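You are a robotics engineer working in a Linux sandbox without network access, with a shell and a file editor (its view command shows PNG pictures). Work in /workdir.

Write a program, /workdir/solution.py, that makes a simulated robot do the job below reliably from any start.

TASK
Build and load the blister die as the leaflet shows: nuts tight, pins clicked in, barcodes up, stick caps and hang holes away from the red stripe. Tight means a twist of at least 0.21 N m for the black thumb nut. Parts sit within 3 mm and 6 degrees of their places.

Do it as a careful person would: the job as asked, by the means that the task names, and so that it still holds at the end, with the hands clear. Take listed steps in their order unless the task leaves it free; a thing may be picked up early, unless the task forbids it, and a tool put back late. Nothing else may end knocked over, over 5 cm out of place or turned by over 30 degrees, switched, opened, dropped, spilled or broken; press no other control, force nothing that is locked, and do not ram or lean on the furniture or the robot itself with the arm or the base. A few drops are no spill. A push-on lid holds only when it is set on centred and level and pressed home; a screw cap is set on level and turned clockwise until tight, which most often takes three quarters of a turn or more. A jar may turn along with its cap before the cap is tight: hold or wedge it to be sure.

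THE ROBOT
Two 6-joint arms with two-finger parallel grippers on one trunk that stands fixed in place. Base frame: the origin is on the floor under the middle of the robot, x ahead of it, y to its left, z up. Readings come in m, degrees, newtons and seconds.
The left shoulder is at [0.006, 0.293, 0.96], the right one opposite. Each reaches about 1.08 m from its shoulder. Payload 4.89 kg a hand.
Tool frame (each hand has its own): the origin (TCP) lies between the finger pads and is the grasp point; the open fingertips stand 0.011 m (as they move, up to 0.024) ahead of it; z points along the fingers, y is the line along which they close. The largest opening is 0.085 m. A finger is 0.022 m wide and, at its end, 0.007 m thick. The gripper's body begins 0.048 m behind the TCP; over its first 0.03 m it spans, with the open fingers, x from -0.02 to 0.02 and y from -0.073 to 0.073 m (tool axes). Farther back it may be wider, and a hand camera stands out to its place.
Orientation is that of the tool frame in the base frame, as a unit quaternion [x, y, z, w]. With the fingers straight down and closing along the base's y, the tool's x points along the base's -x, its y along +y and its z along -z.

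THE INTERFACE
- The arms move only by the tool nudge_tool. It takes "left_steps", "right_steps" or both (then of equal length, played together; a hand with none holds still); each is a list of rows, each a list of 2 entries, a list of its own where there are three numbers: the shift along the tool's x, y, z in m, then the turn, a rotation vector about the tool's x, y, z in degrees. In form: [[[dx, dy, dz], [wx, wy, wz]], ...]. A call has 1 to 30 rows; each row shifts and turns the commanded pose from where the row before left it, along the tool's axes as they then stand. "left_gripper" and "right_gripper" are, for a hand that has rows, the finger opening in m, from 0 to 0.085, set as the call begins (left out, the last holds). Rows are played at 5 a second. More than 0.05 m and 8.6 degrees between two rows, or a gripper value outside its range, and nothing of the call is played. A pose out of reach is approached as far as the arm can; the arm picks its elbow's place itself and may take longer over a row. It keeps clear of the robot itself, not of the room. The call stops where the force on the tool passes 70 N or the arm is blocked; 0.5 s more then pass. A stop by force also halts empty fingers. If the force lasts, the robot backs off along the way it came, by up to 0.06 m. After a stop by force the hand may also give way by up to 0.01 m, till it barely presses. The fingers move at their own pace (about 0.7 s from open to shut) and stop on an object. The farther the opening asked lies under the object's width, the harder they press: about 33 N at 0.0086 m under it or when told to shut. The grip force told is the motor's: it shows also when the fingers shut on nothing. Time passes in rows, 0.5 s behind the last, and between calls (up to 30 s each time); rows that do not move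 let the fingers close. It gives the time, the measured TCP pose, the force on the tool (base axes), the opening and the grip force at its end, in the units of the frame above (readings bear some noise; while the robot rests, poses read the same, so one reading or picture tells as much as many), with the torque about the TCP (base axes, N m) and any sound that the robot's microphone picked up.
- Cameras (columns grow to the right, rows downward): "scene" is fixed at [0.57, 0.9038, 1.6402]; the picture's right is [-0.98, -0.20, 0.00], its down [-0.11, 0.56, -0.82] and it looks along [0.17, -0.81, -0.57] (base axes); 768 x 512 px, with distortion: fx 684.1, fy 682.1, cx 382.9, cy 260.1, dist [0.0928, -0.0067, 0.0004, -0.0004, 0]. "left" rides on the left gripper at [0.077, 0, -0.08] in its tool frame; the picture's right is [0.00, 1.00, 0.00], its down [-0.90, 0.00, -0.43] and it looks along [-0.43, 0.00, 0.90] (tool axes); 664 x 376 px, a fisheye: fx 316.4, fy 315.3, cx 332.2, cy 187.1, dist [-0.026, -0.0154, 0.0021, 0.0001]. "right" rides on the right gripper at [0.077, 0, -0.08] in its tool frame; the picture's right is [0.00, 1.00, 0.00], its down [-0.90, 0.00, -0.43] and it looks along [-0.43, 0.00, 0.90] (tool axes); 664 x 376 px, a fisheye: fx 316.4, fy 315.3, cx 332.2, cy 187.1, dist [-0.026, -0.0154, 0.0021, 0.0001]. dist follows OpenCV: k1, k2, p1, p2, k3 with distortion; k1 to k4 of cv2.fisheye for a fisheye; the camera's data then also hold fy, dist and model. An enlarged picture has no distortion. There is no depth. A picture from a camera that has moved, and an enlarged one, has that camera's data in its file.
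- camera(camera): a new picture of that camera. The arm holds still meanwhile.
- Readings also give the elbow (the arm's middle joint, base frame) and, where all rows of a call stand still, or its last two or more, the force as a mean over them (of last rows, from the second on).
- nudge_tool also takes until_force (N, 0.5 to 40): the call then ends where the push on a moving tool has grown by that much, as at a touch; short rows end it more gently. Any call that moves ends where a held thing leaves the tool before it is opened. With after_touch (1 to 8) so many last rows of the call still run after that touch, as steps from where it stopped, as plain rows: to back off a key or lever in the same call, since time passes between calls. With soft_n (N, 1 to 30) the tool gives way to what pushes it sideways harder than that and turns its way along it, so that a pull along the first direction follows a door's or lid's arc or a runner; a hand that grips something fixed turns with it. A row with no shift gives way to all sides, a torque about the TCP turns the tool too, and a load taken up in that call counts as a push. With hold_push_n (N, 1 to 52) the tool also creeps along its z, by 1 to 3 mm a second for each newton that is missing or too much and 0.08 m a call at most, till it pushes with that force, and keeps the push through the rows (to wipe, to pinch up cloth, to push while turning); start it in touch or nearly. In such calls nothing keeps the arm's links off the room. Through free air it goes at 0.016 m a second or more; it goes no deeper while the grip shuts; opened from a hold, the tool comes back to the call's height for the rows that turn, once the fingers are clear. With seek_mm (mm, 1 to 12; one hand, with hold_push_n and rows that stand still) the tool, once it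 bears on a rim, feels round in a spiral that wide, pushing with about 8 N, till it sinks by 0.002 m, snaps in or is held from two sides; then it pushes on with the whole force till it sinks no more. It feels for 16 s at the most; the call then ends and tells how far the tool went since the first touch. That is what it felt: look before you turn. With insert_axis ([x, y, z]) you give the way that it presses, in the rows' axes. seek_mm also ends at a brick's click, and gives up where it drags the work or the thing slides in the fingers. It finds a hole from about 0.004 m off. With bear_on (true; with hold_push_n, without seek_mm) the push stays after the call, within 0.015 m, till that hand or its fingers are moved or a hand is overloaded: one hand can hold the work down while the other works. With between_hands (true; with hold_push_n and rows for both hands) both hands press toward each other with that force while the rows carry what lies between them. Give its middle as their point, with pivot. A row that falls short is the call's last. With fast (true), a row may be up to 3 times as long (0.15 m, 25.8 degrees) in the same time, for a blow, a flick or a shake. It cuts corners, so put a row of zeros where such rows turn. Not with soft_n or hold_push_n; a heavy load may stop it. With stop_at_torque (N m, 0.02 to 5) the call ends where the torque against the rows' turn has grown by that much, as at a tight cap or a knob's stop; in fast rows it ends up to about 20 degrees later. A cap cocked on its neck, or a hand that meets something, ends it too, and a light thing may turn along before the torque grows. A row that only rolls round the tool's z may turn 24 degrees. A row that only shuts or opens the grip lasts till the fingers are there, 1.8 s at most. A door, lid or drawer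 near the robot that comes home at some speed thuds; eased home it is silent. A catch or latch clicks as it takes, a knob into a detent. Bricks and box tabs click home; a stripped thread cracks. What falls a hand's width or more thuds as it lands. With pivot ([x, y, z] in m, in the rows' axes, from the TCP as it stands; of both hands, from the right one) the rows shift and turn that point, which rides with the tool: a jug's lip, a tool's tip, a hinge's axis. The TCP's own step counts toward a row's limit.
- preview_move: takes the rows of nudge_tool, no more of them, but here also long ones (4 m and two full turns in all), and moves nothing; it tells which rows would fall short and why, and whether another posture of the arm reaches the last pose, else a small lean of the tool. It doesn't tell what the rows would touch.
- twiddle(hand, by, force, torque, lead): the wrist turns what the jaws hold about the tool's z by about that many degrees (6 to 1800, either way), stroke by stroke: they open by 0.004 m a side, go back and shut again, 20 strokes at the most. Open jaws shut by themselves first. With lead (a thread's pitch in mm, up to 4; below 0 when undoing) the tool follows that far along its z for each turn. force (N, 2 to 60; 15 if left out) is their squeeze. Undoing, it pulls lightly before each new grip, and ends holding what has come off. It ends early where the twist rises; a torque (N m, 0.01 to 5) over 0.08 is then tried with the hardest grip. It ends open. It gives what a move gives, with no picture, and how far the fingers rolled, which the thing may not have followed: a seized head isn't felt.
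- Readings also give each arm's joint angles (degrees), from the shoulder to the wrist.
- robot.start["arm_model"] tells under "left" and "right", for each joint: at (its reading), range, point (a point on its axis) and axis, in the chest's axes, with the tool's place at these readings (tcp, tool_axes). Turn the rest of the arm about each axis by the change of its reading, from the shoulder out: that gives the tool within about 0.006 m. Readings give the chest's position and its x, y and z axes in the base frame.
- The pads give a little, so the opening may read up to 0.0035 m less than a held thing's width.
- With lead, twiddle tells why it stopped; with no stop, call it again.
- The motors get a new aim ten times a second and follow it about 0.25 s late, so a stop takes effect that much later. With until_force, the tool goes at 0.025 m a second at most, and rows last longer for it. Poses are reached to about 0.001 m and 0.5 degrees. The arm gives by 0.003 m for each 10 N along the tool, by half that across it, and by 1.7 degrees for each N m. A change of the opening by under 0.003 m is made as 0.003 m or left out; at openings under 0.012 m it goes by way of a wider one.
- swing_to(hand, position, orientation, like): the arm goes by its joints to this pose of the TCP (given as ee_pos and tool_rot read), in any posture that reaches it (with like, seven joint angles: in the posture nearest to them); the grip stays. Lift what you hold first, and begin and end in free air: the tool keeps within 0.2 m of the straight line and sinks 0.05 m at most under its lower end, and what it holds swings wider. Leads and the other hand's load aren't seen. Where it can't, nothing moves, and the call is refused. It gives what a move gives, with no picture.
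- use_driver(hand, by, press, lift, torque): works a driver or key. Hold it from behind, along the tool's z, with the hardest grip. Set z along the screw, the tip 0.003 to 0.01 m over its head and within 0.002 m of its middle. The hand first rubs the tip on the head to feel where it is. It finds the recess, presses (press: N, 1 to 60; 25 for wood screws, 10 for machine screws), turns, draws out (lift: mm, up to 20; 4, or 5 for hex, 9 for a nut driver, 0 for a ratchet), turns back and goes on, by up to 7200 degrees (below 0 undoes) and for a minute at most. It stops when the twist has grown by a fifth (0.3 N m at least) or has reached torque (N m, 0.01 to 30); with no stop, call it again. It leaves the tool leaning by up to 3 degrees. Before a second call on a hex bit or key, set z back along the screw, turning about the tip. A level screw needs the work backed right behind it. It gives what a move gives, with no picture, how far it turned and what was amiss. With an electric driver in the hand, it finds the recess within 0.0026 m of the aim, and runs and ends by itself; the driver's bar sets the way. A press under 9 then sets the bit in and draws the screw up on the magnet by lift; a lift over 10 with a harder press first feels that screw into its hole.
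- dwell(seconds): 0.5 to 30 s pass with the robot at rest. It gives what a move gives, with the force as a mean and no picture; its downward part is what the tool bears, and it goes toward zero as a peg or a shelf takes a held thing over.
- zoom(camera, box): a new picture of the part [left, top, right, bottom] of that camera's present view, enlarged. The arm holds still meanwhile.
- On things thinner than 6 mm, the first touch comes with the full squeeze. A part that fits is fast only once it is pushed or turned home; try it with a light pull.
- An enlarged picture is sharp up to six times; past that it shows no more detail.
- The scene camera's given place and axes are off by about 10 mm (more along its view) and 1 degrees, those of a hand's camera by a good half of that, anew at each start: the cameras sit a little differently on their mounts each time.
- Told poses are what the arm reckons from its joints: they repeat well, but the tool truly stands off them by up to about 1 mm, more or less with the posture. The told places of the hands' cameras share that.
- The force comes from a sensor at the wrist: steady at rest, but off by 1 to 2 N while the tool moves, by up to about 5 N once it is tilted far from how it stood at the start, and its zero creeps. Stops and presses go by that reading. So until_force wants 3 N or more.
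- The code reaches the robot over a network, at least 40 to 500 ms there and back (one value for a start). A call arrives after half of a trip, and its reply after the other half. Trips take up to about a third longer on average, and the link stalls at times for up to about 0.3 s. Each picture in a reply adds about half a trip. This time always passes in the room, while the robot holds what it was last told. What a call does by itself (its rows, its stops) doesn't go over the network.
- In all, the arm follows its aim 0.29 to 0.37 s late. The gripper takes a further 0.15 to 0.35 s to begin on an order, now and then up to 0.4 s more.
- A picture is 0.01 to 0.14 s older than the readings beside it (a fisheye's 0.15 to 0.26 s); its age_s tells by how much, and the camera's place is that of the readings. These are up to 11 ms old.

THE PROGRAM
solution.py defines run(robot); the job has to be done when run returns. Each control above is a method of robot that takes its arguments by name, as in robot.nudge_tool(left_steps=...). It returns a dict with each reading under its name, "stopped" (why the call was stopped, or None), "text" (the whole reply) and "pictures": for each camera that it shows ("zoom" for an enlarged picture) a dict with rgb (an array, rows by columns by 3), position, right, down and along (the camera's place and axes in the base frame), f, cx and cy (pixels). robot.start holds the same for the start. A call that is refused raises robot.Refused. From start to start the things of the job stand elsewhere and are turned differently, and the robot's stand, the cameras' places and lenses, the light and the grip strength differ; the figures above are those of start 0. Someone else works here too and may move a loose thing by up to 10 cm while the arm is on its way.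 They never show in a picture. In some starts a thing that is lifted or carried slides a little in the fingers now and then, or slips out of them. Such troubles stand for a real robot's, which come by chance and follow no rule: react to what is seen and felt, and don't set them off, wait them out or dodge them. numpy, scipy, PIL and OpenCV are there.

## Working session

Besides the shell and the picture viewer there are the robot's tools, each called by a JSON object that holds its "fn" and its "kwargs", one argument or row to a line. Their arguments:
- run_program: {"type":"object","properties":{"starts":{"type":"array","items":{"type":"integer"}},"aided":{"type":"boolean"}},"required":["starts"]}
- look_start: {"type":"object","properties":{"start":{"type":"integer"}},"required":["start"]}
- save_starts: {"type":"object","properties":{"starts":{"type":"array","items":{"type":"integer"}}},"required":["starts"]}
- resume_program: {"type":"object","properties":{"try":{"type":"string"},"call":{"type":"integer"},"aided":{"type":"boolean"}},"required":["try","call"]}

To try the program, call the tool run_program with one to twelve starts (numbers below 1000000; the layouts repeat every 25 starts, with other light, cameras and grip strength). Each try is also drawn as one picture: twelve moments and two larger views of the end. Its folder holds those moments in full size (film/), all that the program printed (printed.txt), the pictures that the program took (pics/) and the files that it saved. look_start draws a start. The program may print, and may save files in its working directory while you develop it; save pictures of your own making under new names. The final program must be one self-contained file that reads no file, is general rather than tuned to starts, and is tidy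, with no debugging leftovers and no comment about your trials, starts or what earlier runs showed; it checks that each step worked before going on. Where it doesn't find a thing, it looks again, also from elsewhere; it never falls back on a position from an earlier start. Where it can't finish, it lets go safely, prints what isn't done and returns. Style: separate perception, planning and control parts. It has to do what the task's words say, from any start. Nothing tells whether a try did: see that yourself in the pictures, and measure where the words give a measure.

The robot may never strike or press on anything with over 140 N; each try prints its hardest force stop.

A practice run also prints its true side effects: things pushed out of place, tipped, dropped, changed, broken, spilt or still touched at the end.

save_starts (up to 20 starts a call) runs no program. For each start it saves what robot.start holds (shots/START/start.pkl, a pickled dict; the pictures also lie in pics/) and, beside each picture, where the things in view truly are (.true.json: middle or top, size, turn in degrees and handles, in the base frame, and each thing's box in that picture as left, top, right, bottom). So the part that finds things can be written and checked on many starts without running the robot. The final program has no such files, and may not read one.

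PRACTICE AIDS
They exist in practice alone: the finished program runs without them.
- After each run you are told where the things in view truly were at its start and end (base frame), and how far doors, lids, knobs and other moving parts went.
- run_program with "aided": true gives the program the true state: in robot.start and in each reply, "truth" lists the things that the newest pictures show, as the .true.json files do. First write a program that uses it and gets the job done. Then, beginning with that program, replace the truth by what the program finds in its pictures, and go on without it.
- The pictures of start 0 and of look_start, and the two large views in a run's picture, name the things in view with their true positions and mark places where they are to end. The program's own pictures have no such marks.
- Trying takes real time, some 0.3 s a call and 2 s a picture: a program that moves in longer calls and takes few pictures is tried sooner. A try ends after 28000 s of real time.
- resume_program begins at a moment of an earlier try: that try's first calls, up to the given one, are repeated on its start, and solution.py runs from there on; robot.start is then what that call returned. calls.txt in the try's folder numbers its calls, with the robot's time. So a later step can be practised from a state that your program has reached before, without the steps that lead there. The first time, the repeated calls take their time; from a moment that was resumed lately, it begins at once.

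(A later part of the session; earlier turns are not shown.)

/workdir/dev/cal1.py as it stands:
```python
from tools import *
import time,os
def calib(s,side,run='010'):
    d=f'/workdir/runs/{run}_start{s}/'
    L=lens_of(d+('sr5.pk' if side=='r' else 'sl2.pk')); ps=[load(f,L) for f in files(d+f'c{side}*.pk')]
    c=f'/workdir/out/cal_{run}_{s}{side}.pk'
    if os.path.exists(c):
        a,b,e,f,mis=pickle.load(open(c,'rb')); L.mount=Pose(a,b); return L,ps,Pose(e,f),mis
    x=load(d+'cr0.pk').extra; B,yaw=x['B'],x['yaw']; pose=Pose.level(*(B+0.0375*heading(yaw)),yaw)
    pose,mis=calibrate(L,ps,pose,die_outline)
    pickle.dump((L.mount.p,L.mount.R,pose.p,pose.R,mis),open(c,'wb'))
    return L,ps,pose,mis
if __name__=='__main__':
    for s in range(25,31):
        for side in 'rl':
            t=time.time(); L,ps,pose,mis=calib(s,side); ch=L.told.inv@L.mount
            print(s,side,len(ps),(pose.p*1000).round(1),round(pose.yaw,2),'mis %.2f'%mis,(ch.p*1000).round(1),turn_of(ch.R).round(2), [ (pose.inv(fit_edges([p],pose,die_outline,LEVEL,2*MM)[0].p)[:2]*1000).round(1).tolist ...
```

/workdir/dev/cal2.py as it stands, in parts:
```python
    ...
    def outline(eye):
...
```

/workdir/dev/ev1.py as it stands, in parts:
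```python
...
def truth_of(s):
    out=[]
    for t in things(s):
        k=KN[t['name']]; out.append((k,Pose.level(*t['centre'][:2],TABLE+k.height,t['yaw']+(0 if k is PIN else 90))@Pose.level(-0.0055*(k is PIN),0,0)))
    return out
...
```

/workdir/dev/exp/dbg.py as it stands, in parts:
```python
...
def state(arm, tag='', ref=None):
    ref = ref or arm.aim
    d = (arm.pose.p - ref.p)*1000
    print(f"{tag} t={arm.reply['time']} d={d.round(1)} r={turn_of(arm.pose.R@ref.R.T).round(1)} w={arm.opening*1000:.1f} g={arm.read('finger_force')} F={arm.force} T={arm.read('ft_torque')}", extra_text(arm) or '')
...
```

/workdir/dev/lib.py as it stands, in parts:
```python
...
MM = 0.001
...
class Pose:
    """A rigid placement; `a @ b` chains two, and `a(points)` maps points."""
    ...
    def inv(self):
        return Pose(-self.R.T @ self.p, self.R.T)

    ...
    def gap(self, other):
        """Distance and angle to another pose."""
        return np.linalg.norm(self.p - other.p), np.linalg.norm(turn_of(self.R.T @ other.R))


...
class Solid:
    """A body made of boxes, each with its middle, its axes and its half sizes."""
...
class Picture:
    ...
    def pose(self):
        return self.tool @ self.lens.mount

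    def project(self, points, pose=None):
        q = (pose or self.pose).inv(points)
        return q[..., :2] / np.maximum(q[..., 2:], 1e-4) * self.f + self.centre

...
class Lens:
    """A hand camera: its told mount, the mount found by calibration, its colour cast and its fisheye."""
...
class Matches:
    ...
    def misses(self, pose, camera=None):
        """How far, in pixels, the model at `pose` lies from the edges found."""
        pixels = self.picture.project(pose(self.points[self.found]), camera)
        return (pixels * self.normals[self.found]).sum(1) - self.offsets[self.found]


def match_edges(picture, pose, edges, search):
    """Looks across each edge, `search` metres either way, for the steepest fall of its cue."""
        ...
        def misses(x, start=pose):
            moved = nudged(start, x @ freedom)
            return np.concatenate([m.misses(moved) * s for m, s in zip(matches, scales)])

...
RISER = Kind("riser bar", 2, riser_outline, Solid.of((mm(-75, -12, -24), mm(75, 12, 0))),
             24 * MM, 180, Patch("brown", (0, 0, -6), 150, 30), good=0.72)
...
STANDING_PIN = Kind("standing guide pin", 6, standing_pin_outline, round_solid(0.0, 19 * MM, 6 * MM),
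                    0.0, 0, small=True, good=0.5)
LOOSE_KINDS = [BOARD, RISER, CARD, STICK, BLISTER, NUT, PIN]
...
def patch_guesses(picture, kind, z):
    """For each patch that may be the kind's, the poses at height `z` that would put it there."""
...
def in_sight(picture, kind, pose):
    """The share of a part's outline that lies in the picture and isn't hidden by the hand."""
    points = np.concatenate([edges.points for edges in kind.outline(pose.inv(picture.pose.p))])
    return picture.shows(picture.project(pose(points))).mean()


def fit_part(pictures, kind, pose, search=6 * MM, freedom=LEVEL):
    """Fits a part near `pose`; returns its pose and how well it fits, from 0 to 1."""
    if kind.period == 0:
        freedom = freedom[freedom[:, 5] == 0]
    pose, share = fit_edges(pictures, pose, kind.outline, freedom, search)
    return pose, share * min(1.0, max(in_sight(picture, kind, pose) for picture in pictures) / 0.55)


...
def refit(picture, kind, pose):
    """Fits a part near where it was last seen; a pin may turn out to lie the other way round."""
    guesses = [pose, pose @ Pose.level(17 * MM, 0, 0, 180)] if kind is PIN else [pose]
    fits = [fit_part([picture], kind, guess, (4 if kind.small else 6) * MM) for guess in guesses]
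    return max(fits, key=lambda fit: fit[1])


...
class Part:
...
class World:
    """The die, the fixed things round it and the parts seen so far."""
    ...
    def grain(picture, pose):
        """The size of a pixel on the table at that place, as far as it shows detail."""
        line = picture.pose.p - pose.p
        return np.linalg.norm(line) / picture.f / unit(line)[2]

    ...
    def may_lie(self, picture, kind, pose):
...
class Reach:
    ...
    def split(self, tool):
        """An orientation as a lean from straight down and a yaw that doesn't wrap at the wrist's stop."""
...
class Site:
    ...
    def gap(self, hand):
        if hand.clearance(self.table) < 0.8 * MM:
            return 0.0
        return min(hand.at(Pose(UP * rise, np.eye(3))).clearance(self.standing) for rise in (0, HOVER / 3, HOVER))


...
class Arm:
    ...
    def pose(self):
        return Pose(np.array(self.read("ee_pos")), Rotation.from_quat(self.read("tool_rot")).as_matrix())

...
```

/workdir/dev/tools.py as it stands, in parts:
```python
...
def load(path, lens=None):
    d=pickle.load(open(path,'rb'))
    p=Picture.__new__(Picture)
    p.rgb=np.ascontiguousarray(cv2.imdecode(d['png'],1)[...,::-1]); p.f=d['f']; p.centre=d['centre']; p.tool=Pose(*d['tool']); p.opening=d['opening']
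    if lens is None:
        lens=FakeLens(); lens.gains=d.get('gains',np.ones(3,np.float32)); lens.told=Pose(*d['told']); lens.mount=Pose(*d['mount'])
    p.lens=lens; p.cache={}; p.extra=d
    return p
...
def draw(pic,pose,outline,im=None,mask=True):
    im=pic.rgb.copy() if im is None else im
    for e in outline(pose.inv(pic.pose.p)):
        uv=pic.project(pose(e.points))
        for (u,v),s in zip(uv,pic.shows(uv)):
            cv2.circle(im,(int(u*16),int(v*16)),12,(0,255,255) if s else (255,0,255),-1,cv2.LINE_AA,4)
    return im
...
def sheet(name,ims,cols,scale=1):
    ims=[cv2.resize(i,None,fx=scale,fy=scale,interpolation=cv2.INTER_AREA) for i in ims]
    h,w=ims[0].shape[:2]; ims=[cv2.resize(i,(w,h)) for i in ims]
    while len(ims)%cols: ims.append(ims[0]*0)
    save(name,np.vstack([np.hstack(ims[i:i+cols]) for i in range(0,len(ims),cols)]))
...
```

{"fn": "run_program", "kwargs": {
  "starts": [31,32,33,35,36,39,43,48]
}}

```text
start 31: the program ran to its end; ended at 88 s after 55 calls; force stops 0; side effects: none; picture: runs/011_start31/film.png
truly, at the start (base frame, m): nest board middle [0.866, 0.151, 0.765], turned -93.0 degrees; riser bar middle [0.624, 0.113, 0.752], turned -168.0 degrees; trial blister middle [0.739, -0.382, 0.755], turned -95.0 degrees; trial glue stick middle [0.779, -0.714, 0.752], turned -83.0 degrees; trial card middle [0.935, -0.427, 0.758], turned -92.0 degrees; riser bar middle [0.697, 0.14, 0.752], turned -5.0 degrees; trial blister middle [0.695, -0.513, 0.755], turned 145.0 degrees; trial glue stick middle [0.847, -0.649, 0.752], turned 100.0 degrees; trial card middle [0.93, -0.552, 0.758], turned -112.0 degrees; guide pin middle [0.595, -0.258, 0.746], turned -30.0 degrees; guide pin middle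 [0.711, -0.099, 0.746], turned 106.0 degrees; guide pin middle [0.712, -0.271, 0.746], turned -115.0 degrees; guide pin middle [0.714, -0.003, 0.746], turned 129.0 degrees; guide pin middle [0.614, -0.347, 0.746], turned -15.0 degrees; guide pin middle [0.838, -0.365, 0.746], turned 153.0 degrees; black thumb nut middle [0.808, -0.029, 0.748], turned -79.0 degrees
truly, at the end (base frame, m): nest board middle [0.866, 0.151, 0.765], turned -93.0 degrees; riser bar middle [0.624, 0.113, 0.752], turned -168.0 degrees; trial blister middle [0.739, -0.382, 0.755], turned -95.0 degrees; trial glue stick middle [0.779, -0.714, 0.752], turned -83.0 degrees; trial card middle [0.935, -0.427, 0.758], turned -92.0 degrees; riser bar middle [0.697, 0.14, 0.752], turned -5.0 degrees; trial blister middle [0.695, -0.513, 0.755], turned 145.0 degrees; trial glue stick middle [0.847, -0.649, 0.752], turned 100.0 degrees; trial card middle [0.93, -0.552, 0.758], turned -112.0 degrees; guide pin middle [0.595, -0.258, 0.746], turned -30.0 degrees; guide pin middle [0.711, -0.099, 0.746], turned 106.0 degrees; guide pin middle [0.712, -0.271, 0.746], turned -115.0 degrees; guide pin middle [0.714, -0.003, 0.746], turned 129.0 degrees; guide pin middle [0.614, -0.347, 0.746], turned -15.0 degrees; guide pin middle [0.838, -0.365, 0.746], turned 153.0 degrees; black thumb nut middle [0.808, -0.029, 0.748], turned -79.0 degrees
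46.0 7 [ 0.8056 -0.2     0.752 ] {'riser bar': 1}

start 32: the program ran to its end; ended at 88 s after 55 calls; force stops 0; side effects: none; picture: runs/011_start32/film.png
truly, at the start (base frame, m): nest board middle [0.871, 0.089, 0.765], turned -93.0 degrees; riser bar middle [0.648, 0.097, 0.752], turned 9.0 degrees; trial blister middle [0.683, -0.448, 0.755], turned 83.0 degrees; trial glue stick middle [0.738, -0.59, 0.752], turned -6.0 degrees; trial card middle [0.851, -0.474, 0.758], turned -73.0 degrees; riser bar middle [0.72, 0.094, 0.752], turned -4.0 degrees; trial blister middle [0.936, -0.69, 0.755], turned -85.0 degrees; trial glue stick middle [0.766, -0.786, 0.752], turned -81.0 degrees; trial card middle [0.855, -0.578, 0.758], turned -98.0 degrees; guide pin middle [0.742, -0.045, 0.746], turned 85.0 degrees; guide pin middle [0.602, -0.215, 0.746], turned 83.0 degrees; guide pin middle [0.925, -0.287, 0.746], turned 171.0 degrees; guide pin middle [0.911, -0.128, 0.746], turned 60.0 degrees; guide pin middle [0.655, -0.543, 0.746], turned -77.0 degrees; guide pin middle [0.71, -0.359, 0.746], turned 59.0 degrees; black thumb nut middle [0.661, -0.062, 0.748], turned 29.0 degrees
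truly, at the end (base frame, m): nest board middle [0.871, 0.089, 0.765], turned -93.0 degrees; riser bar middle [0.648, 0.097, 0.752], turned 9.0 degrees; trial blister middle [0.683, -0.448, 0.755], turned 83.0 degrees; trial glue stick middle [0.738, -0.59, 0.752], turned -6.0 degrees; trial card middle [0.851, -0.474, 0.758], turned -73.0 degrees; riser bar middle [0.72, 0.094, 0.752], turned -4.0 degrees; trial blister middle [0.936, -0.69, 0.755], turned -85.0 degrees; trial glue stick middle [0.766, -0.786, 0.752], turned -81.0 degrees; trial card middle [0.855, -0.578, 0.758], turned -98.0 degrees; guide pin middle [0.742, -0.045, 0.746], turned 85.0 degrees; guide pin middle [0.602, -0.215, 0.746], turned 83.0 degrees; guide pin middle [0.925, -0.287, 0.746], turned 171.0 degrees; guide pin middle [0.911, -0.128, 0.746], turned 60.0 degrees; guide pin middle [0.655, -0.543, 0.746], turned -77.0 degrees; guide pin middle [0.71, -0.359, 0.746], turned 59.0 degrees; black thumb nut middle [0.661, -0.062, 0.748], turned 29.0 degrees
45.9 7 [ 0.8062 -0.2506  0.752 ] {'riser bar': 1}

start 33: the program ran to its end; ended at 97 s after 55 calls; force stops 0; side effects: none; picture: runs/011_start33/film.png
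truly, at the start (base frame, m): nest board middle [0.874, 0.121, 0.765], turned -78.0 degrees; riser bar middle [0.628, 0.157, 0.752], turned 1.0 degrees; trial blister middle [0.686, -0.392, 0.755], turned -95.0 degrees; trial glue stick middle [0.824, -0.635, 0.752], turned 159.0 degrees; trial card middle [0.867, -0.437, 0.758], turned -105.0 degrees; riser bar middle [0.677, 0.189, 0.752], turned 179.0 degrees; trial blister middle [0.638, -0.519, 0.755], turned -26.0 degrees; trial glue stick middle [0.653, -0.646, 0.752], turned 111.0 degrees; trial card middle [0.953, -0.542, 0.758], turned -96.0 degrees; guide pin middle [0.579, 0.15, 0.746], turned -66.0 degrees; guide pin middle [0.947, -0.34, 0.746], turned 31.0 degrees; guide pin middle [0.983, -0.132, 0.746], turned -87.0 degrees; guide pin middle [0.714, -0.225, 0.746], turned 97.0 degrees; guide pin middle [0.78, -0.535, 0.746], turned -10.0 degrees; guide pin middle [0.922, -0.215, 0.746], turned -145.0 degrees; black thumb nut middle [0.724, -0.047, 0.748], turned -11.0 degrees
truly, at the end (base frame, m): nest board middle [0.874, 0.121, 0.765], turned -78.0 degrees; riser bar middle [0.628, 0.157, 0.752], turned 1.0 degrees; trial blister middle [0.686, -0.392, 0.755], turned -95.0 degrees; trial glue stick middle [0.824, -0.635, 0.752], turned 159.0 degrees; trial card middle [0.867, -0.437, 0.758], turned -105.0 degrees; riser bar middle [0.677, 0.189, 0.752], turned 179.0 degrees; trial blister middle [0.638, -0.519, 0.755], turned -26.0 degrees; trial glue stick middle [0.653, -0.646, 0.752], turned 111.0 degrees; trial card middle [0.953, -0.542, 0.758], turned -96.0 degrees; guide pin middle [0.579, 0.15, 0.746], turned -66.0 degrees; guide pin middle [0.947, -0.34, 0.746], turned 31.0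 degrees; guide pin middle [0.983, -0.132, 0.746], turned -87.0 degrees; guide pin middle [0.714, -0.225, 0.746], turned 97.0 degrees; guide pin middle [0.78, -0.535, 0.746], turned -10.0 degrees; guide pin middle [0.922, -0.215, 0.746], turned -145.0 degrees; black thumb nut middle [0.724, -0.047, 0.748], turned -11.0 degrees
51.1 7 [ 0.8054 -0.201   0.752 ] {'guide pin': 1}

start 35: the program ran to its end; ended at 90 s after 55 calls; force stops 0; side effects: none; picture: runs/011_start35/film.png
truly, at the start (base frame, m): nest board middle [0.891, 0.031, 0.765], turned -74.0 degrees; riser bar middle [0.63, -0.011, 0.752], turned -16.0 degrees; trial blister middle [0.677, -0.488, 0.755], turned -82.0 degrees; trial glue stick middle [0.708, -0.774, 0.752], turned 179.0 degrees; trial card middle [0.844, -0.518, 0.758], turned -74.0 degrees; riser bar middle [0.726, 0.058, 0.752], turned 7.0 degrees; trial blister middle [0.665, -0.622, 0.755], turned 73.0 degrees; trial glue stick middle [0.907, -0.745, 0.752], turned 118.0 degrees; trial card middle [0.848, -0.632, 0.758], turned -91.0 degrees; guide pin middle [0.794, -0.504, 0.746], turned 87.0 degrees; guide pin middle [0.876, -0.164, 0.746], turned 134.0 degrees; guide pin middle [0.713, -0.295, 0.746], turned -171.0 degrees; guide pin middle [0.712, -0.135, 0.746], turned -91.0 degrees; guide pin middle [0.605, -0.228, 0.746], turned 63.0 degrees; guide pin middle [0.706, -0.38, 0.746], turned 95.0 degrees; black thumb nut middle [0.705, -0.216, 0.748], turned -148.0 degrees
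truly, at the end (base frame, m): nest board middle [0.891, 0.031, 0.765], turned -74.0 degrees; riser bar middle [0.63, -0.011, 0.752], turned -16.0 degrees; trial blister middle [0.677, -0.488, 0.755], turned -82.0 degrees; trial glue stick middle [0.708, -0.774, 0.752], turned 179.0 degrees; trial card middle [0.844, -0.518, 0.758], turned -74.0 degrees; riser bar middle [0.726, 0.058, 0.752], turned 7.0 degrees; trial blister middle [0.665, -0.622, 0.755], turned 73.0 degrees; trial glue stick middle [0.907, -0.745, 0.752], turned 118.0 degrees; trial card middle [0.848, -0.632, 0.758], turned -91.0 degrees; guide pin middle [0.794, -0.504, 0.746], turned 87.0 degrees; guide pin middle [0.876, -0.164, 0.746], turned 134.0 degrees; guide pin middle [0.713, -0.295, 0.746], turned -171.0 degrees; guide pin middle [0.712, -0.135, 0.746], turned -91.0 degrees; guide pin middle [0.605, -0.228, 0.746], turned 63.0 degrees; guide pin middle [0.706, -0.38, 0.746], turned 95.0 degrees; black thumb nut middle [0.705, -0.216, 0.748], turned -148.0 degrees
46.8 8 [ 0.8052 -0.3004  0.752 ] {}

start 36: the program ran to its end; ended at 89 s after 55 calls; force stops 0; side effects: none; picture: runs/011_start36/film.png
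truly, at the start (base frame, m): nest board middle [0.894, 0.079, 0.765], turned -87.0 degrees; riser bar middle [0.633, -0.039, 0.752], turned 27.0 degrees; trial blister middle [0.734, -0.418, 0.755], turned -85.0 degrees; trial glue stick middle [0.715, -0.627, 0.752], turned 108.0 degrees; trial card middle [0.914, -0.387, 0.758], turned -58.0 degrees; riser bar middle [0.703, 0.153, 0.752], turned 12.0 degrees; trial blister middle [0.667, -0.515, 0.755], turned -76.0 degrees; trial glue stick middle [0.72, -0.78, 0.752], turned -8.0 degrees; trial card middle [0.869, -0.534, 0.758], turned -68.0 degrees; guide pin middle [0.583, 0.133, 0.746], turned 10.0 degrees; guide pin middle [0.989, -0.206, 0.746], turned -165.0 degrees; guide pin middle [0.712, -0.311, 0.746], turned 156.0 degrees; guide pin middle [0.927, -0.228, 0.746], turned 5.0 degrees; guide pin middle [0.736, -0.1, 0.746], turned -92.0 degrees; guide pin middle [0.593, -0.182, 0.746], turned 155.0 degrees; black thumb nut middle [0.966, -0.08, 0.748], turned 73.0 degrees
truly, at the end (base frame, m): nest board middle [0.894, 0.079, 0.765], turned -87.0 degrees; riser bar middle [0.633, -0.039, 0.752], turned 27.0 degrees; trial blister middle [0.734, -0.418, 0.755], turned -85.0 degrees; trial glue stick middle [0.715, -0.627, 0.752], turned 108.0 degrees; trial card middle [0.914, -0.387, 0.758], turned -58.0 degrees; riser bar middle [0.703, 0.153, 0.752], turned 12.0 degrees; trial blister middle [0.667, -0.515, 0.755], turned -76.0 degrees; trial glue stick middle [0.72, -0.78, 0.752], turned -8.0 degrees; trial card middle [0.869, -0.534, 0.758], turned -68.0 degrees; guide pin middle [0.583, 0.133, 0.746], turned 10.0 degrees; guide pin middle [0.989, -0.206, 0.746], turned -165.0 degrees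; guide pin middle [0.712, -0.311, 0.746], turned 156.0 degrees; guide pin middle [0.927, -0.228, 0.746], turned 5.0 degrees; guide pin middle [0.736, -0.1, 0.746], turned -92.0 degrees; guide pin middle [0.593, -0.182, 0.746], turned 155.0 degrees; black thumb nut middle [0.966, -0.08, 0.748], turned 73.0 degrees
47.5 7 [ 0.8051 -0.2502  0.752 ] {'guide pin': 1}

start 39: the program ran to its end; ended at 92 s after 55 calls; force stops 0; side effects: none; picture: runs/011_start39/film.png
truly, at the start (base frame, m): nest board middle [0.855, 0.101, 0.765], turned -86.0 degrees; riser bar middle [0.668, 0.11, 0.752], turned 169.0 degrees; trial blister middle [0.737, -0.551, 0.755], turned -64.0 degrees; trial glue stick middle [0.794, -0.704, 0.752], turned 46.0 degrees; trial card middle [0.907, -0.461, 0.758], turned -111.0 degrees; riser bar middle [0.715, -0.057, 0.752], turned 7.0 degrees; trial blister middle [0.652, -0.753, 0.755], turned -74.0 degrees; trial glue stick middle [0.899, -0.722, 0.752], turned -174.0 degrees; trial card middle [0.937, -0.59, 0.758], turned -105.0 degrees; guide pin middle [0.646, -0.026, 0.746], turned -43.0 degrees; guide pin middle [0.648, -0.396, 0.746], turned 55.0 degrees; guide pin middle [0.885, -0.38, 0.746], turned -127.0 degrees; guide pin middle [0.599, -0.352, 0.746], turned 1.0 degrees; guide pin middle [0.903, -0.073, 0.746], turned 80.0 degrees; guide pin middle [0.769, -0.125, 0.746], turned 91.0 degrees; black thumb nut middle [0.707, -0.306, 0.748], turned 63.0 degrees
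truly, at the end (base frame, m): nest board middle [0.855, 0.101, 0.765], turned -86.0 degrees; riser bar middle [0.668, 0.11, 0.752], turned 169.0 degrees; trial blister middle [0.737, -0.551, 0.755], turned -64.0 degrees; trial glue stick middle [0.794, -0.704, 0.752], turned 46.0 degrees; trial card middle [0.907, -0.461, 0.758], turned -111.0 degrees; riser bar middle [0.715, -0.057, 0.752], turned 7.0 degrees; trial blister middle [0.652, -0.753, 0.755], turned -74.0 degrees; trial glue stick middle [0.899, -0.722, 0.752], turned -174.0 degrees; trial card middle [0.937, -0.59, 0.758], turned -105.0 degrees; guide pin middle [0.646, -0.026, 0.746], turned -43.0 degrees; guide pin middle [0.648, -0.396, 0.746], turned 55.0 degrees; guide pin middle [0.885, -0.38, 0.746], turned -127.0 degrees; guide pin middle [0.599, -0.352, 0.746], turned 1.0 degrees; guide pin middle [0.903, -0.073, 0.746], turned 80.0 degrees; guide pin middle [0.769, -0.125, 0.746], turned 91.0 degrees; black thumb nut middle [0.707, -0.306, 0.748], turned 63.0 degrees
48.0 8 [ 0.8058 -0.2505  0.752 ] {}

start 43: the program ran to its end; ended at 109 s after 55 calls; force stops 0; side effects: none; picture: runs/011_start43/film.png
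truly, at the start (base frame, m): nest board middle [1.007, 0.114, 0.765], turned -95.0 degrees; riser bar middle [0.755, 0.173, 0.752], turned 4.0 degrees; trial blister middle [0.811, -0.413, 0.755], turned -70.0 degrees; trial glue stick middle [0.913, -0.647, 0.752], turned 110.0 degrees; trial card middle [0.978, -0.383, 0.758], turned -127.0 degrees; riser bar middle [0.835, 0.111, 0.752], turned -18.0 degrees; trial blister middle [0.803, -0.603, 0.755], turned -11.0 degrees; trial glue stick middle [0.71, -0.657, 0.752], turned -13.0 degrees; trial card middle [0.954, -0.561, 0.758], turned -91.0 degrees; guide pin middle [0.815, -0.325, 0.746], turned -14.0 degrees; guide pin middle [0.7, -0.412, 0.746], turned 57.0 degrees; guide pin middle [1.05, -0.161, 0.746], turned 106.0 degrees; guide pin middle [0.836, 0.002, 0.746], turned -83.0 degrees; guide pin middle [0.814, -0.236, 0.746], turned -85.0 degrees; guide pin middle [0.695, -0.258, 0.746], turned -6.0 degrees; black thumb nut middle [0.759, -0.054, 0.748], turned 175.0 degrees
truly, at the end (base frame, m): nest board middle [1.007, 0.114, 0.765], turned -95.0 degrees; riser bar middle [0.755, 0.173, 0.752], turned 4.0 degrees; trial blister middle [0.811, -0.413, 0.755], turned -70.0 degrees; trial glue stick middle [0.913, -0.647, 0.752], turned 110.0 degrees; trial card middle [0.978, -0.383, 0.758], turned -127.0 degrees; riser bar middle [0.835, 0.111, 0.752], turned -18.0 degrees; trial blister middle [0.803, -0.603, 0.755], turned -11.0 degrees; trial glue stick middle [0.71, -0.657, 0.752], turned -13.0 degrees; trial card middle [0.954, -0.561, 0.758], turned -91.0 degrees; guide pin middle [0.815, -0.325, 0.746], turned -14.0 degrees; guide pin middle [0.7, -0.412, 0.746], turned 57.0 degrees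; guide pin middle [1.05, -0.161, 0.746], turned 106.0 degrees; guide pin middle [0.836, 0.002, 0.746], turned -83.0 degrees; guide pin middle [0.814, -0.236, 0.746], turned -85.0 degrees; guide pin middle [0.695, -0.258, 0.746], turned -6.0 degrees; black thumb nut middle [0.759, -0.054, 0.748], turned 175.0 degrees
57.0 7 [ 0.906  -0.2004  0.752 ] {}

start 48: the program ran to its end; ended at 87 s after 55 calls; force stops 0; side effects: none; picture: runs/011_start48/film.png
truly, at the start (base frame, m): nest board middle [0.923, 0.148, 0.765], turned -94.0 degrees; riser bar middle [0.697, 0.095, 0.752], turned -6.0 degrees; trial blister middle [0.987, -0.689, 0.755], turned 109.0 degrees; trial glue stick middle [0.733, -0.587, 0.752], turned -97.0 degrees; trial card middle [0.954, -0.403, 0.758], turned -116.0 degrees; riser bar middle [0.762, 0.177, 0.752], turned 1.0 degrees; trial blister middle [0.762, -0.502, 0.755], turned -97.0 degrees; trial glue stick middle [0.781, -0.705, 0.752], turned 8.0 degrees; trial card middle [0.929, -0.527, 0.758], turned -87.0 degrees; guide pin middle [0.759, 0.043, 0.746], turned -96.0 degrees; guide pin middle [0.775, -0.337, 0.746], turned 72.0 degrees; guide pin middle [0.788, -0.006, 0.746], turned 127.0 degrees; guide pin middle [0.778, -0.406, 0.746], turned 113.0 degrees; guide pin middle [0.848, -0.395, 0.746], turned -79.0 degrees; guide pin middle [0.672, -0.435, 0.746], turned -162.0 degrees; black thumb nut middle [0.909, -0.061, 0.748], turned 66.0 degrees
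truly, at the end (base frame, m): nest board middle [0.923, 0.148, 0.765], turned -94.0 degrees; riser bar middle [0.697, 0.095, 0.752], turned -6.0 degrees; trial blister middle [0.987, -0.689, 0.755], turned 109.0 degrees; trial glue stick middle [0.733, -0.587, 0.752], turned -97.0 degrees; trial card middle [0.954, -0.403, 0.758], turned -116.0 degrees; riser bar middle [0.762, 0.177, 0.752], turned 1.0 degrees; trial blister middle [0.762, -0.502, 0.755], turned -97.0 degrees; trial glue stick middle [0.781, -0.705, 0.752], turned 8.0 degrees; trial card middle [0.929, -0.527, 0.758], turned -87.0 degrees; guide pin middle [0.759, 0.043, 0.746], turned -96.0 degrees; guide pin middle [0.775, -0.337, 0.746], turned 72.0 degrees; guide pin middle [0.788, -0.006, 0.746], turned 127.0 degrees; guide pin middle [0.778, -0.406, 0.746], turned 113.0 degrees; guide pin middle [0.848, -0.395, 0.746], turned -79.0 degrees; guide pin middle [0.672, -0.435, 0.746], turned -162.0 degrees; black thumb nut middle [0.909, -0.061, 0.748], turned 66.0 degrees
46.5 6 [ 0.8553 -0.2003  0.752 ] {}
```

```bash
cd /workdir/dev; cat > st.py <<'E'
from ev1 import *
KINDS={k.name:k for k in LOOSE_KINDS+[STANDING_PIN]}
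def load_world(path):
    d=pickle.load(open(path,'rb')); W=World(Pose(*d['die']))
    W.parts=[Part(KINDS[n],Pose(*p),g,s) for n,p,g,s in d['parts']]; W.fixtures=[Solid(*s) for s in d['fixtures']]; W.backdrop=Solid(*d['backdrop'])
    lens={}
    for side,(m,t,g) in d['lens'].items():
        L=Lens.__new__(Lens); L.mount,L.told,L.gains=Pose(*m),Pose(*t),g; lens[side[0]]=L
    return W,lens
def pics_of(d,lens,pat='*'):
    return [load(f,lens[f.split('/')[-1][4]]) for f in sorted(glob.glob(f'{d}/[0-9][0-9][0-9]_{pat}.pk'))]
def crop(p,point,size=120,out=240):
    u,v=p.project(point); return cv2.resize(cv2.getRectSubPix(p.rgb,(size,size),(float(u),float(v))),(out,out),interpolation=cv2.INTER_CUBIC)
E
cat > t.py <<'E'
from st import *
ims=[]
for s in (31,32,33,36):
    d=f'/workdir/runs/011_start{s}'; W,lens=load_world(d+'/state.st'); ps=pics_of(d,lens)
    for k,P in truth_of(s):
        if not any(q.kind is k and np.hypot(*(q.pose.p-P.p)[:2])<0.015 for q in W.parts):
            print(s,k.name,W.die.inv(P.p))
            for i,p in enumerate(ps):
                if in_sight(p,k,P)>0.8:
                    g=[x for gs in patch_guesses(p,k,P.p[2]) for x in gs if x.gap(P)[0]<0.03]
                    print('  pic',i,'guesses',len(g),'fit %.2f'%refit(p,k,P)[1],[round(fit_part([p],k,x,8*MM)[1],2) for x in g[:4]],'grain %.2f'%(W.grain(p,P)*1000),W.may_lie(p,k,P)); ims.append(crop(p,P.p,80 if k.small else 260))
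sheet('a.png',ims,6)
E
python3 t.py
```

```text
31 riser bar [-0.1807  0.3135  0.012 ]
  pic 14 guesses 2 fit 0.86 [np.float64(0.86), np.float64(0.85)] grain 0.85 True
  pic 15 guesses 2 fit 0.64 [np.float64(0.65), np.float64(0.66)] grain 0.86 True
32 riser bar [-0.1593  0.3471  0.012 ]
  pic 14 guesses 2 fit 0.64 [np.float64(0.65), np.float64(0.65)] grain 0.81 True
  pic 15 guesses 2 fit 0.72 [np.float64(0.71), np.float64(0.7)] grain 0.90 True
33 guide pin [ 0.1777  0.0737 -0.006 ]
  pic 0 guesses 12 fit 0.80 [np.float64(0.6), np.float64(0.8), np.float64(0.61), np.float64(0.8)] grain 1.30 True
  pic 1 guesses 12 fit 0.80 [np.float64(0.54), np.float64(0.8), np.float64(0.55), np.float64(0.79)] grain 1.35 True
  pic 2 guesses 12 fit 0.67 [np.float64(0.41), np.float64(0.67), np.float64(0.42), np.float64(0.64)] grain 1.78 False
  pic 3 guesses 12 fit 0.72 [np.float64(0.45), np.float64(0.72), np.float64(0.4), np.float64(0.31)] grain 1.56 False
  pic 6 guesses 12 fit 0.91 [np.float64(0.44), np.float64(0.91), np.float64(0.51), np.float64(0.92)] grain 1.12 True
  pic 13 guesses 12 fit 0.78 [np.float64(0.59), np.float64(0.78), np.float64(0.57), np.float64(0.78)] grain 1.11 True
  pic 17 guesses 12 fit 0.68 [np.float64(0.59), np.float64(0.68), np.float64(0.37), np.float64(0.68)] grain 1.38 False
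  pic 19 guesses 12 fit 0.73 [np.float64(0.59), np.float64(0.73), np.float64(0.29), np.float64(0.73)] grain 1.64 False
  pic 20 guesses 12 fit 0.82 [np.float64(0.56), np.float64(0.82), np.float64(0.52), np.float64(0.59)] grain 1.95 False
  pic 21 guesses 12 fit 0.80 [np.float64(0.61), np.float64(0.8), np.float64(0.52), np.float64(0.8)] grain 1.75 False
  pic 22 guesses 12 fit 0.85 [np.float64(0.59), np.float64(0.85), np.float64(0.59), np.float64(0.83)] grain 1.41 True
  pic 23 guesses 12 fit 0.94 [np.float64(0.51), np.float64(0.94), np.float64(0.5), np.float64(0.94)] grain 1.10 True
36 guide pin [ 0.1892  0.0456 -0.006 ]
  pic 0 guesses 12 fit 0.99 [np.float64(0.97), np.float64(0.71), np.float64(0.97), np.float64(0.7)] grain 1.30 True
  pic 1 guesses 12 fit 0.97 [np.float64(0.97), np.float64(0.66), np.float64(0.97), np.float64(0.66)] grain 1.37 True
  pic 2 guesses 6 fit 0.87 [np.float64(0.91), np.float64(0.77), np.float64(0.91), np.float64(0.75)] grain 1.82 False
  pic 4 guesses 12 fit 0.97 [np.float64(0.97), np.float64(0.75), np.float64(0.97), np.float64(0.75)] grain 1.39 True
  pic 6 guesses 12 fit 0.95 [np.float64(0.95), np.float64(0.63), np.float64(0.95), np.float64(0.62)] grain 1.18 True
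  pic 12 guesses 12 fit 0.99 [np.float64(1.0), np.float64(0.62), np.float64(0.27), np.float64(0.66)] grain 1.66 False
  pic 13 guesses 12 fit 0.99 [np.float64(0.99), np.float64(0.66), np.float64(0.99), np.float64(0.65)] grain 1.12 True
  pic 20 guesses 6 fit 1.00 [np.float64(1.0), np.float64(0.91), np.float64(1.0), np.float64(0.94)] grain 2.03 False
  pic 21 guesses 12 fit 0.97 [np.float64(0.97), np.float64(0.78), np.float64(0.97), np.float64(0.79)] grain 1.84 False
  pic 22 guesses 12 fit 0.93 [np.float64(0.93), np.float64(0.71), np.float64(0.93), np.float64(0.75)] grain 1.39 True
  pic 23 guesses 12 fit 0.99 [np.float64(0.99), np.float64(0.62), np.float64(1.0), np.float64(0.63)] grain 1.24 True
```

View /workdir/out/a.png

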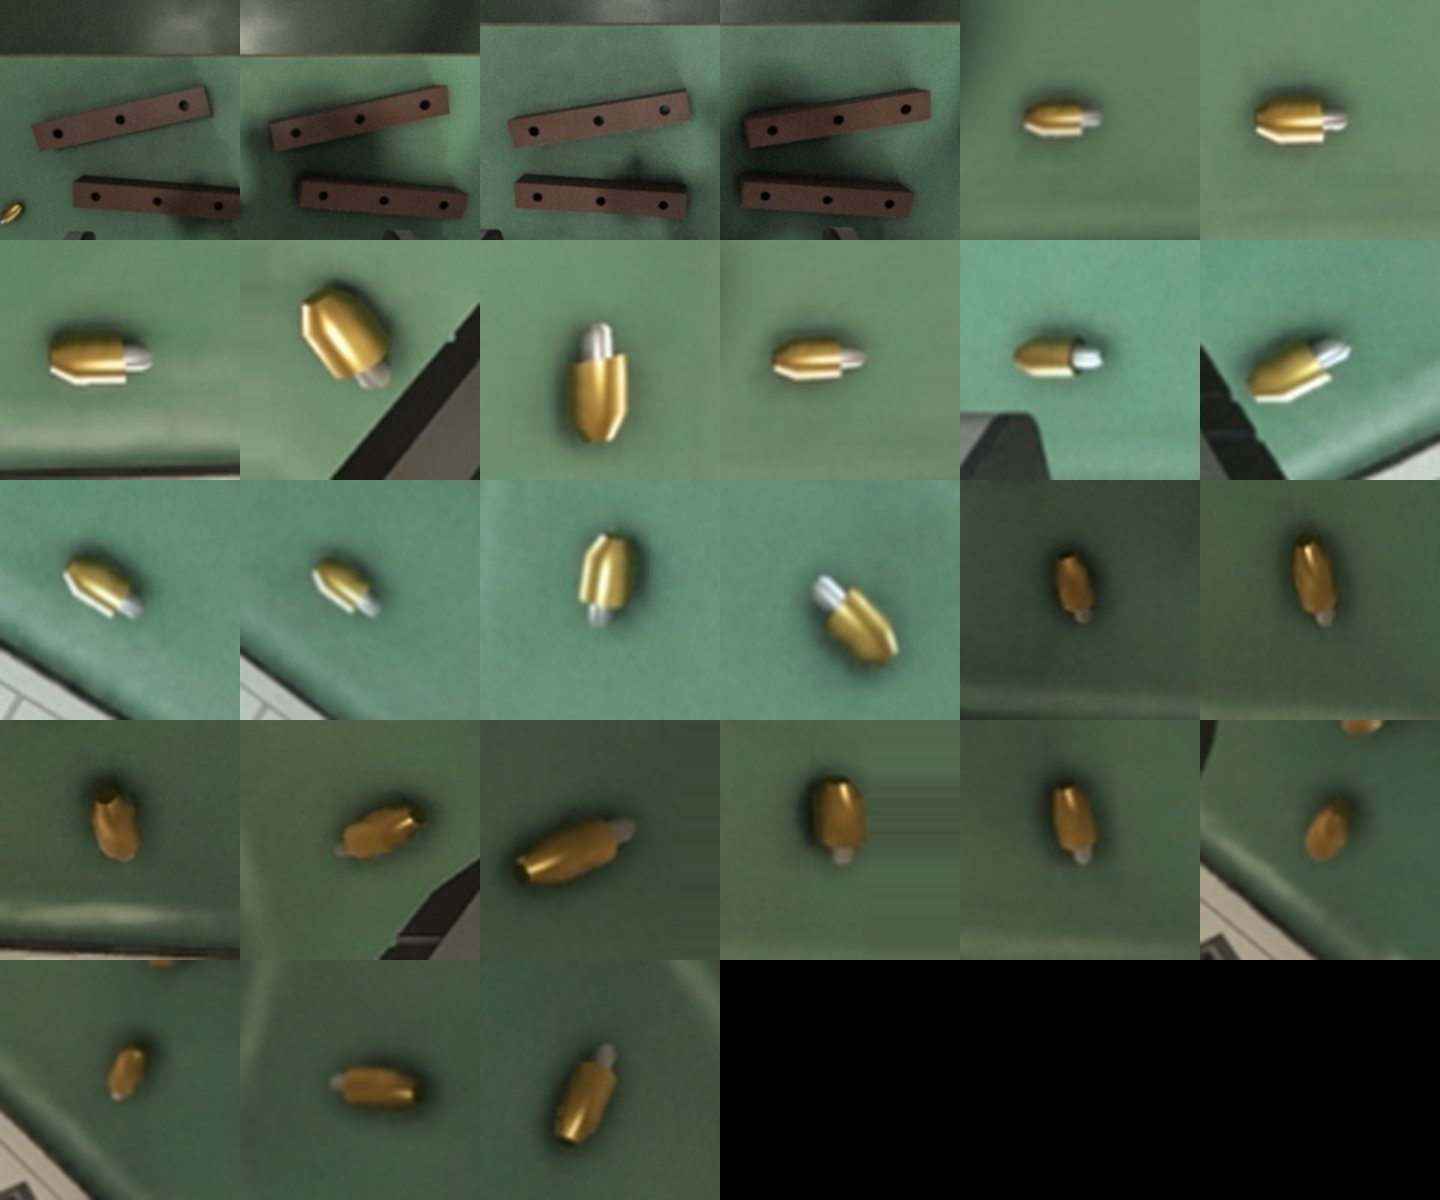

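```bash
cd /workdir/dev; cat > t.py <<'E'
from st import *
ims=[]
for s in (31,32):
    d=f'/workdir/runs/011_start{s}'; W,lens=load_world(d+'/state.st'); ps=pics_of(d,lens)
    for k,P in truth_of(s):
        if k is RISER:
            for i,p in enumerate(ps):
                if in_sight(p,k,P)>0.8:
                    Q,sh=refit(p,k,P); row=[]
                    for e in k.outline(Q.inv(p.pose.p)):
                        m=match_edges(p,Q,[e],1*MM); r=m.misses(Q); row.append((int(m.found.sum()),len(m.found),round(float(np.median(r)),1) if len(r) else None,round(float(np.std(r)),1)))
                    print(s,i,round(sh,2),row); im=draw(p,Q,k.outline); p.rgb=im; ims.append(crop(p,P.p,240,720))
sheet('a.png',ims[:4],2)
E
python3 t.py
```

```text
31 14 0.86 [(88, 88, -0.1, 0.4), (20, 20, -0.6, 0.5), (20, 20, -1.1, 0.5), (20, 20, -1.3, 0.6)]
31 15 0.64 [(88, 88, 0.4, 1.4), (20, 20, -1.1, 0.7), (20, 20, -1.0, 0.7), (20, 20, -1.1, 1.2)]
31 14 0.63 [(90, 90, 0.7, 0.9), (20, 20, -1.3, 1.3), (20, 20, -1.4, 0.9), (20, 20, -1.0, 0.6)]
31 15 0.8 [(87, 87, 0.0, 0.7), (20, 20, -1.1, 0.7), (20, 20, -1.1, 0.7), (20, 20, -1.1, 0.8)]
32 14 0.64 [(89, 89, 0.4, 1.1), (20, 20, -1.1, 0.4), (20, 20, -1.0, 0.7), (20, 20, -0.6, 0.3)]
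32 15 0.72 [(88, 88, 0.1, 1.0), (20, 20, -0.9, 0.8), (20, 20, -0.9, 0.8), (20, 20, -1.0, 0.8)]
32 14 0.65 [(90, 90, 0.4, 1.0), (20, 20, -1.2, 0.8), (20, 20, -1.2, 0.6), (20, 20, -1.0, 0.6)]
32 15 0.78 [(79, 79, -0.0, 0.7), (20, 20, -1.1, 0.8), (20, 20, -1.1, 0.7), (20, 20, -1.1, 0.7)]
32 16 0.93 [(89, 89, -0.1, 0.5), (20, 20, -0.9, 0.6), (20, 20, -0.8, 0.4), (20, 20, -0.9, 0.3)]
```

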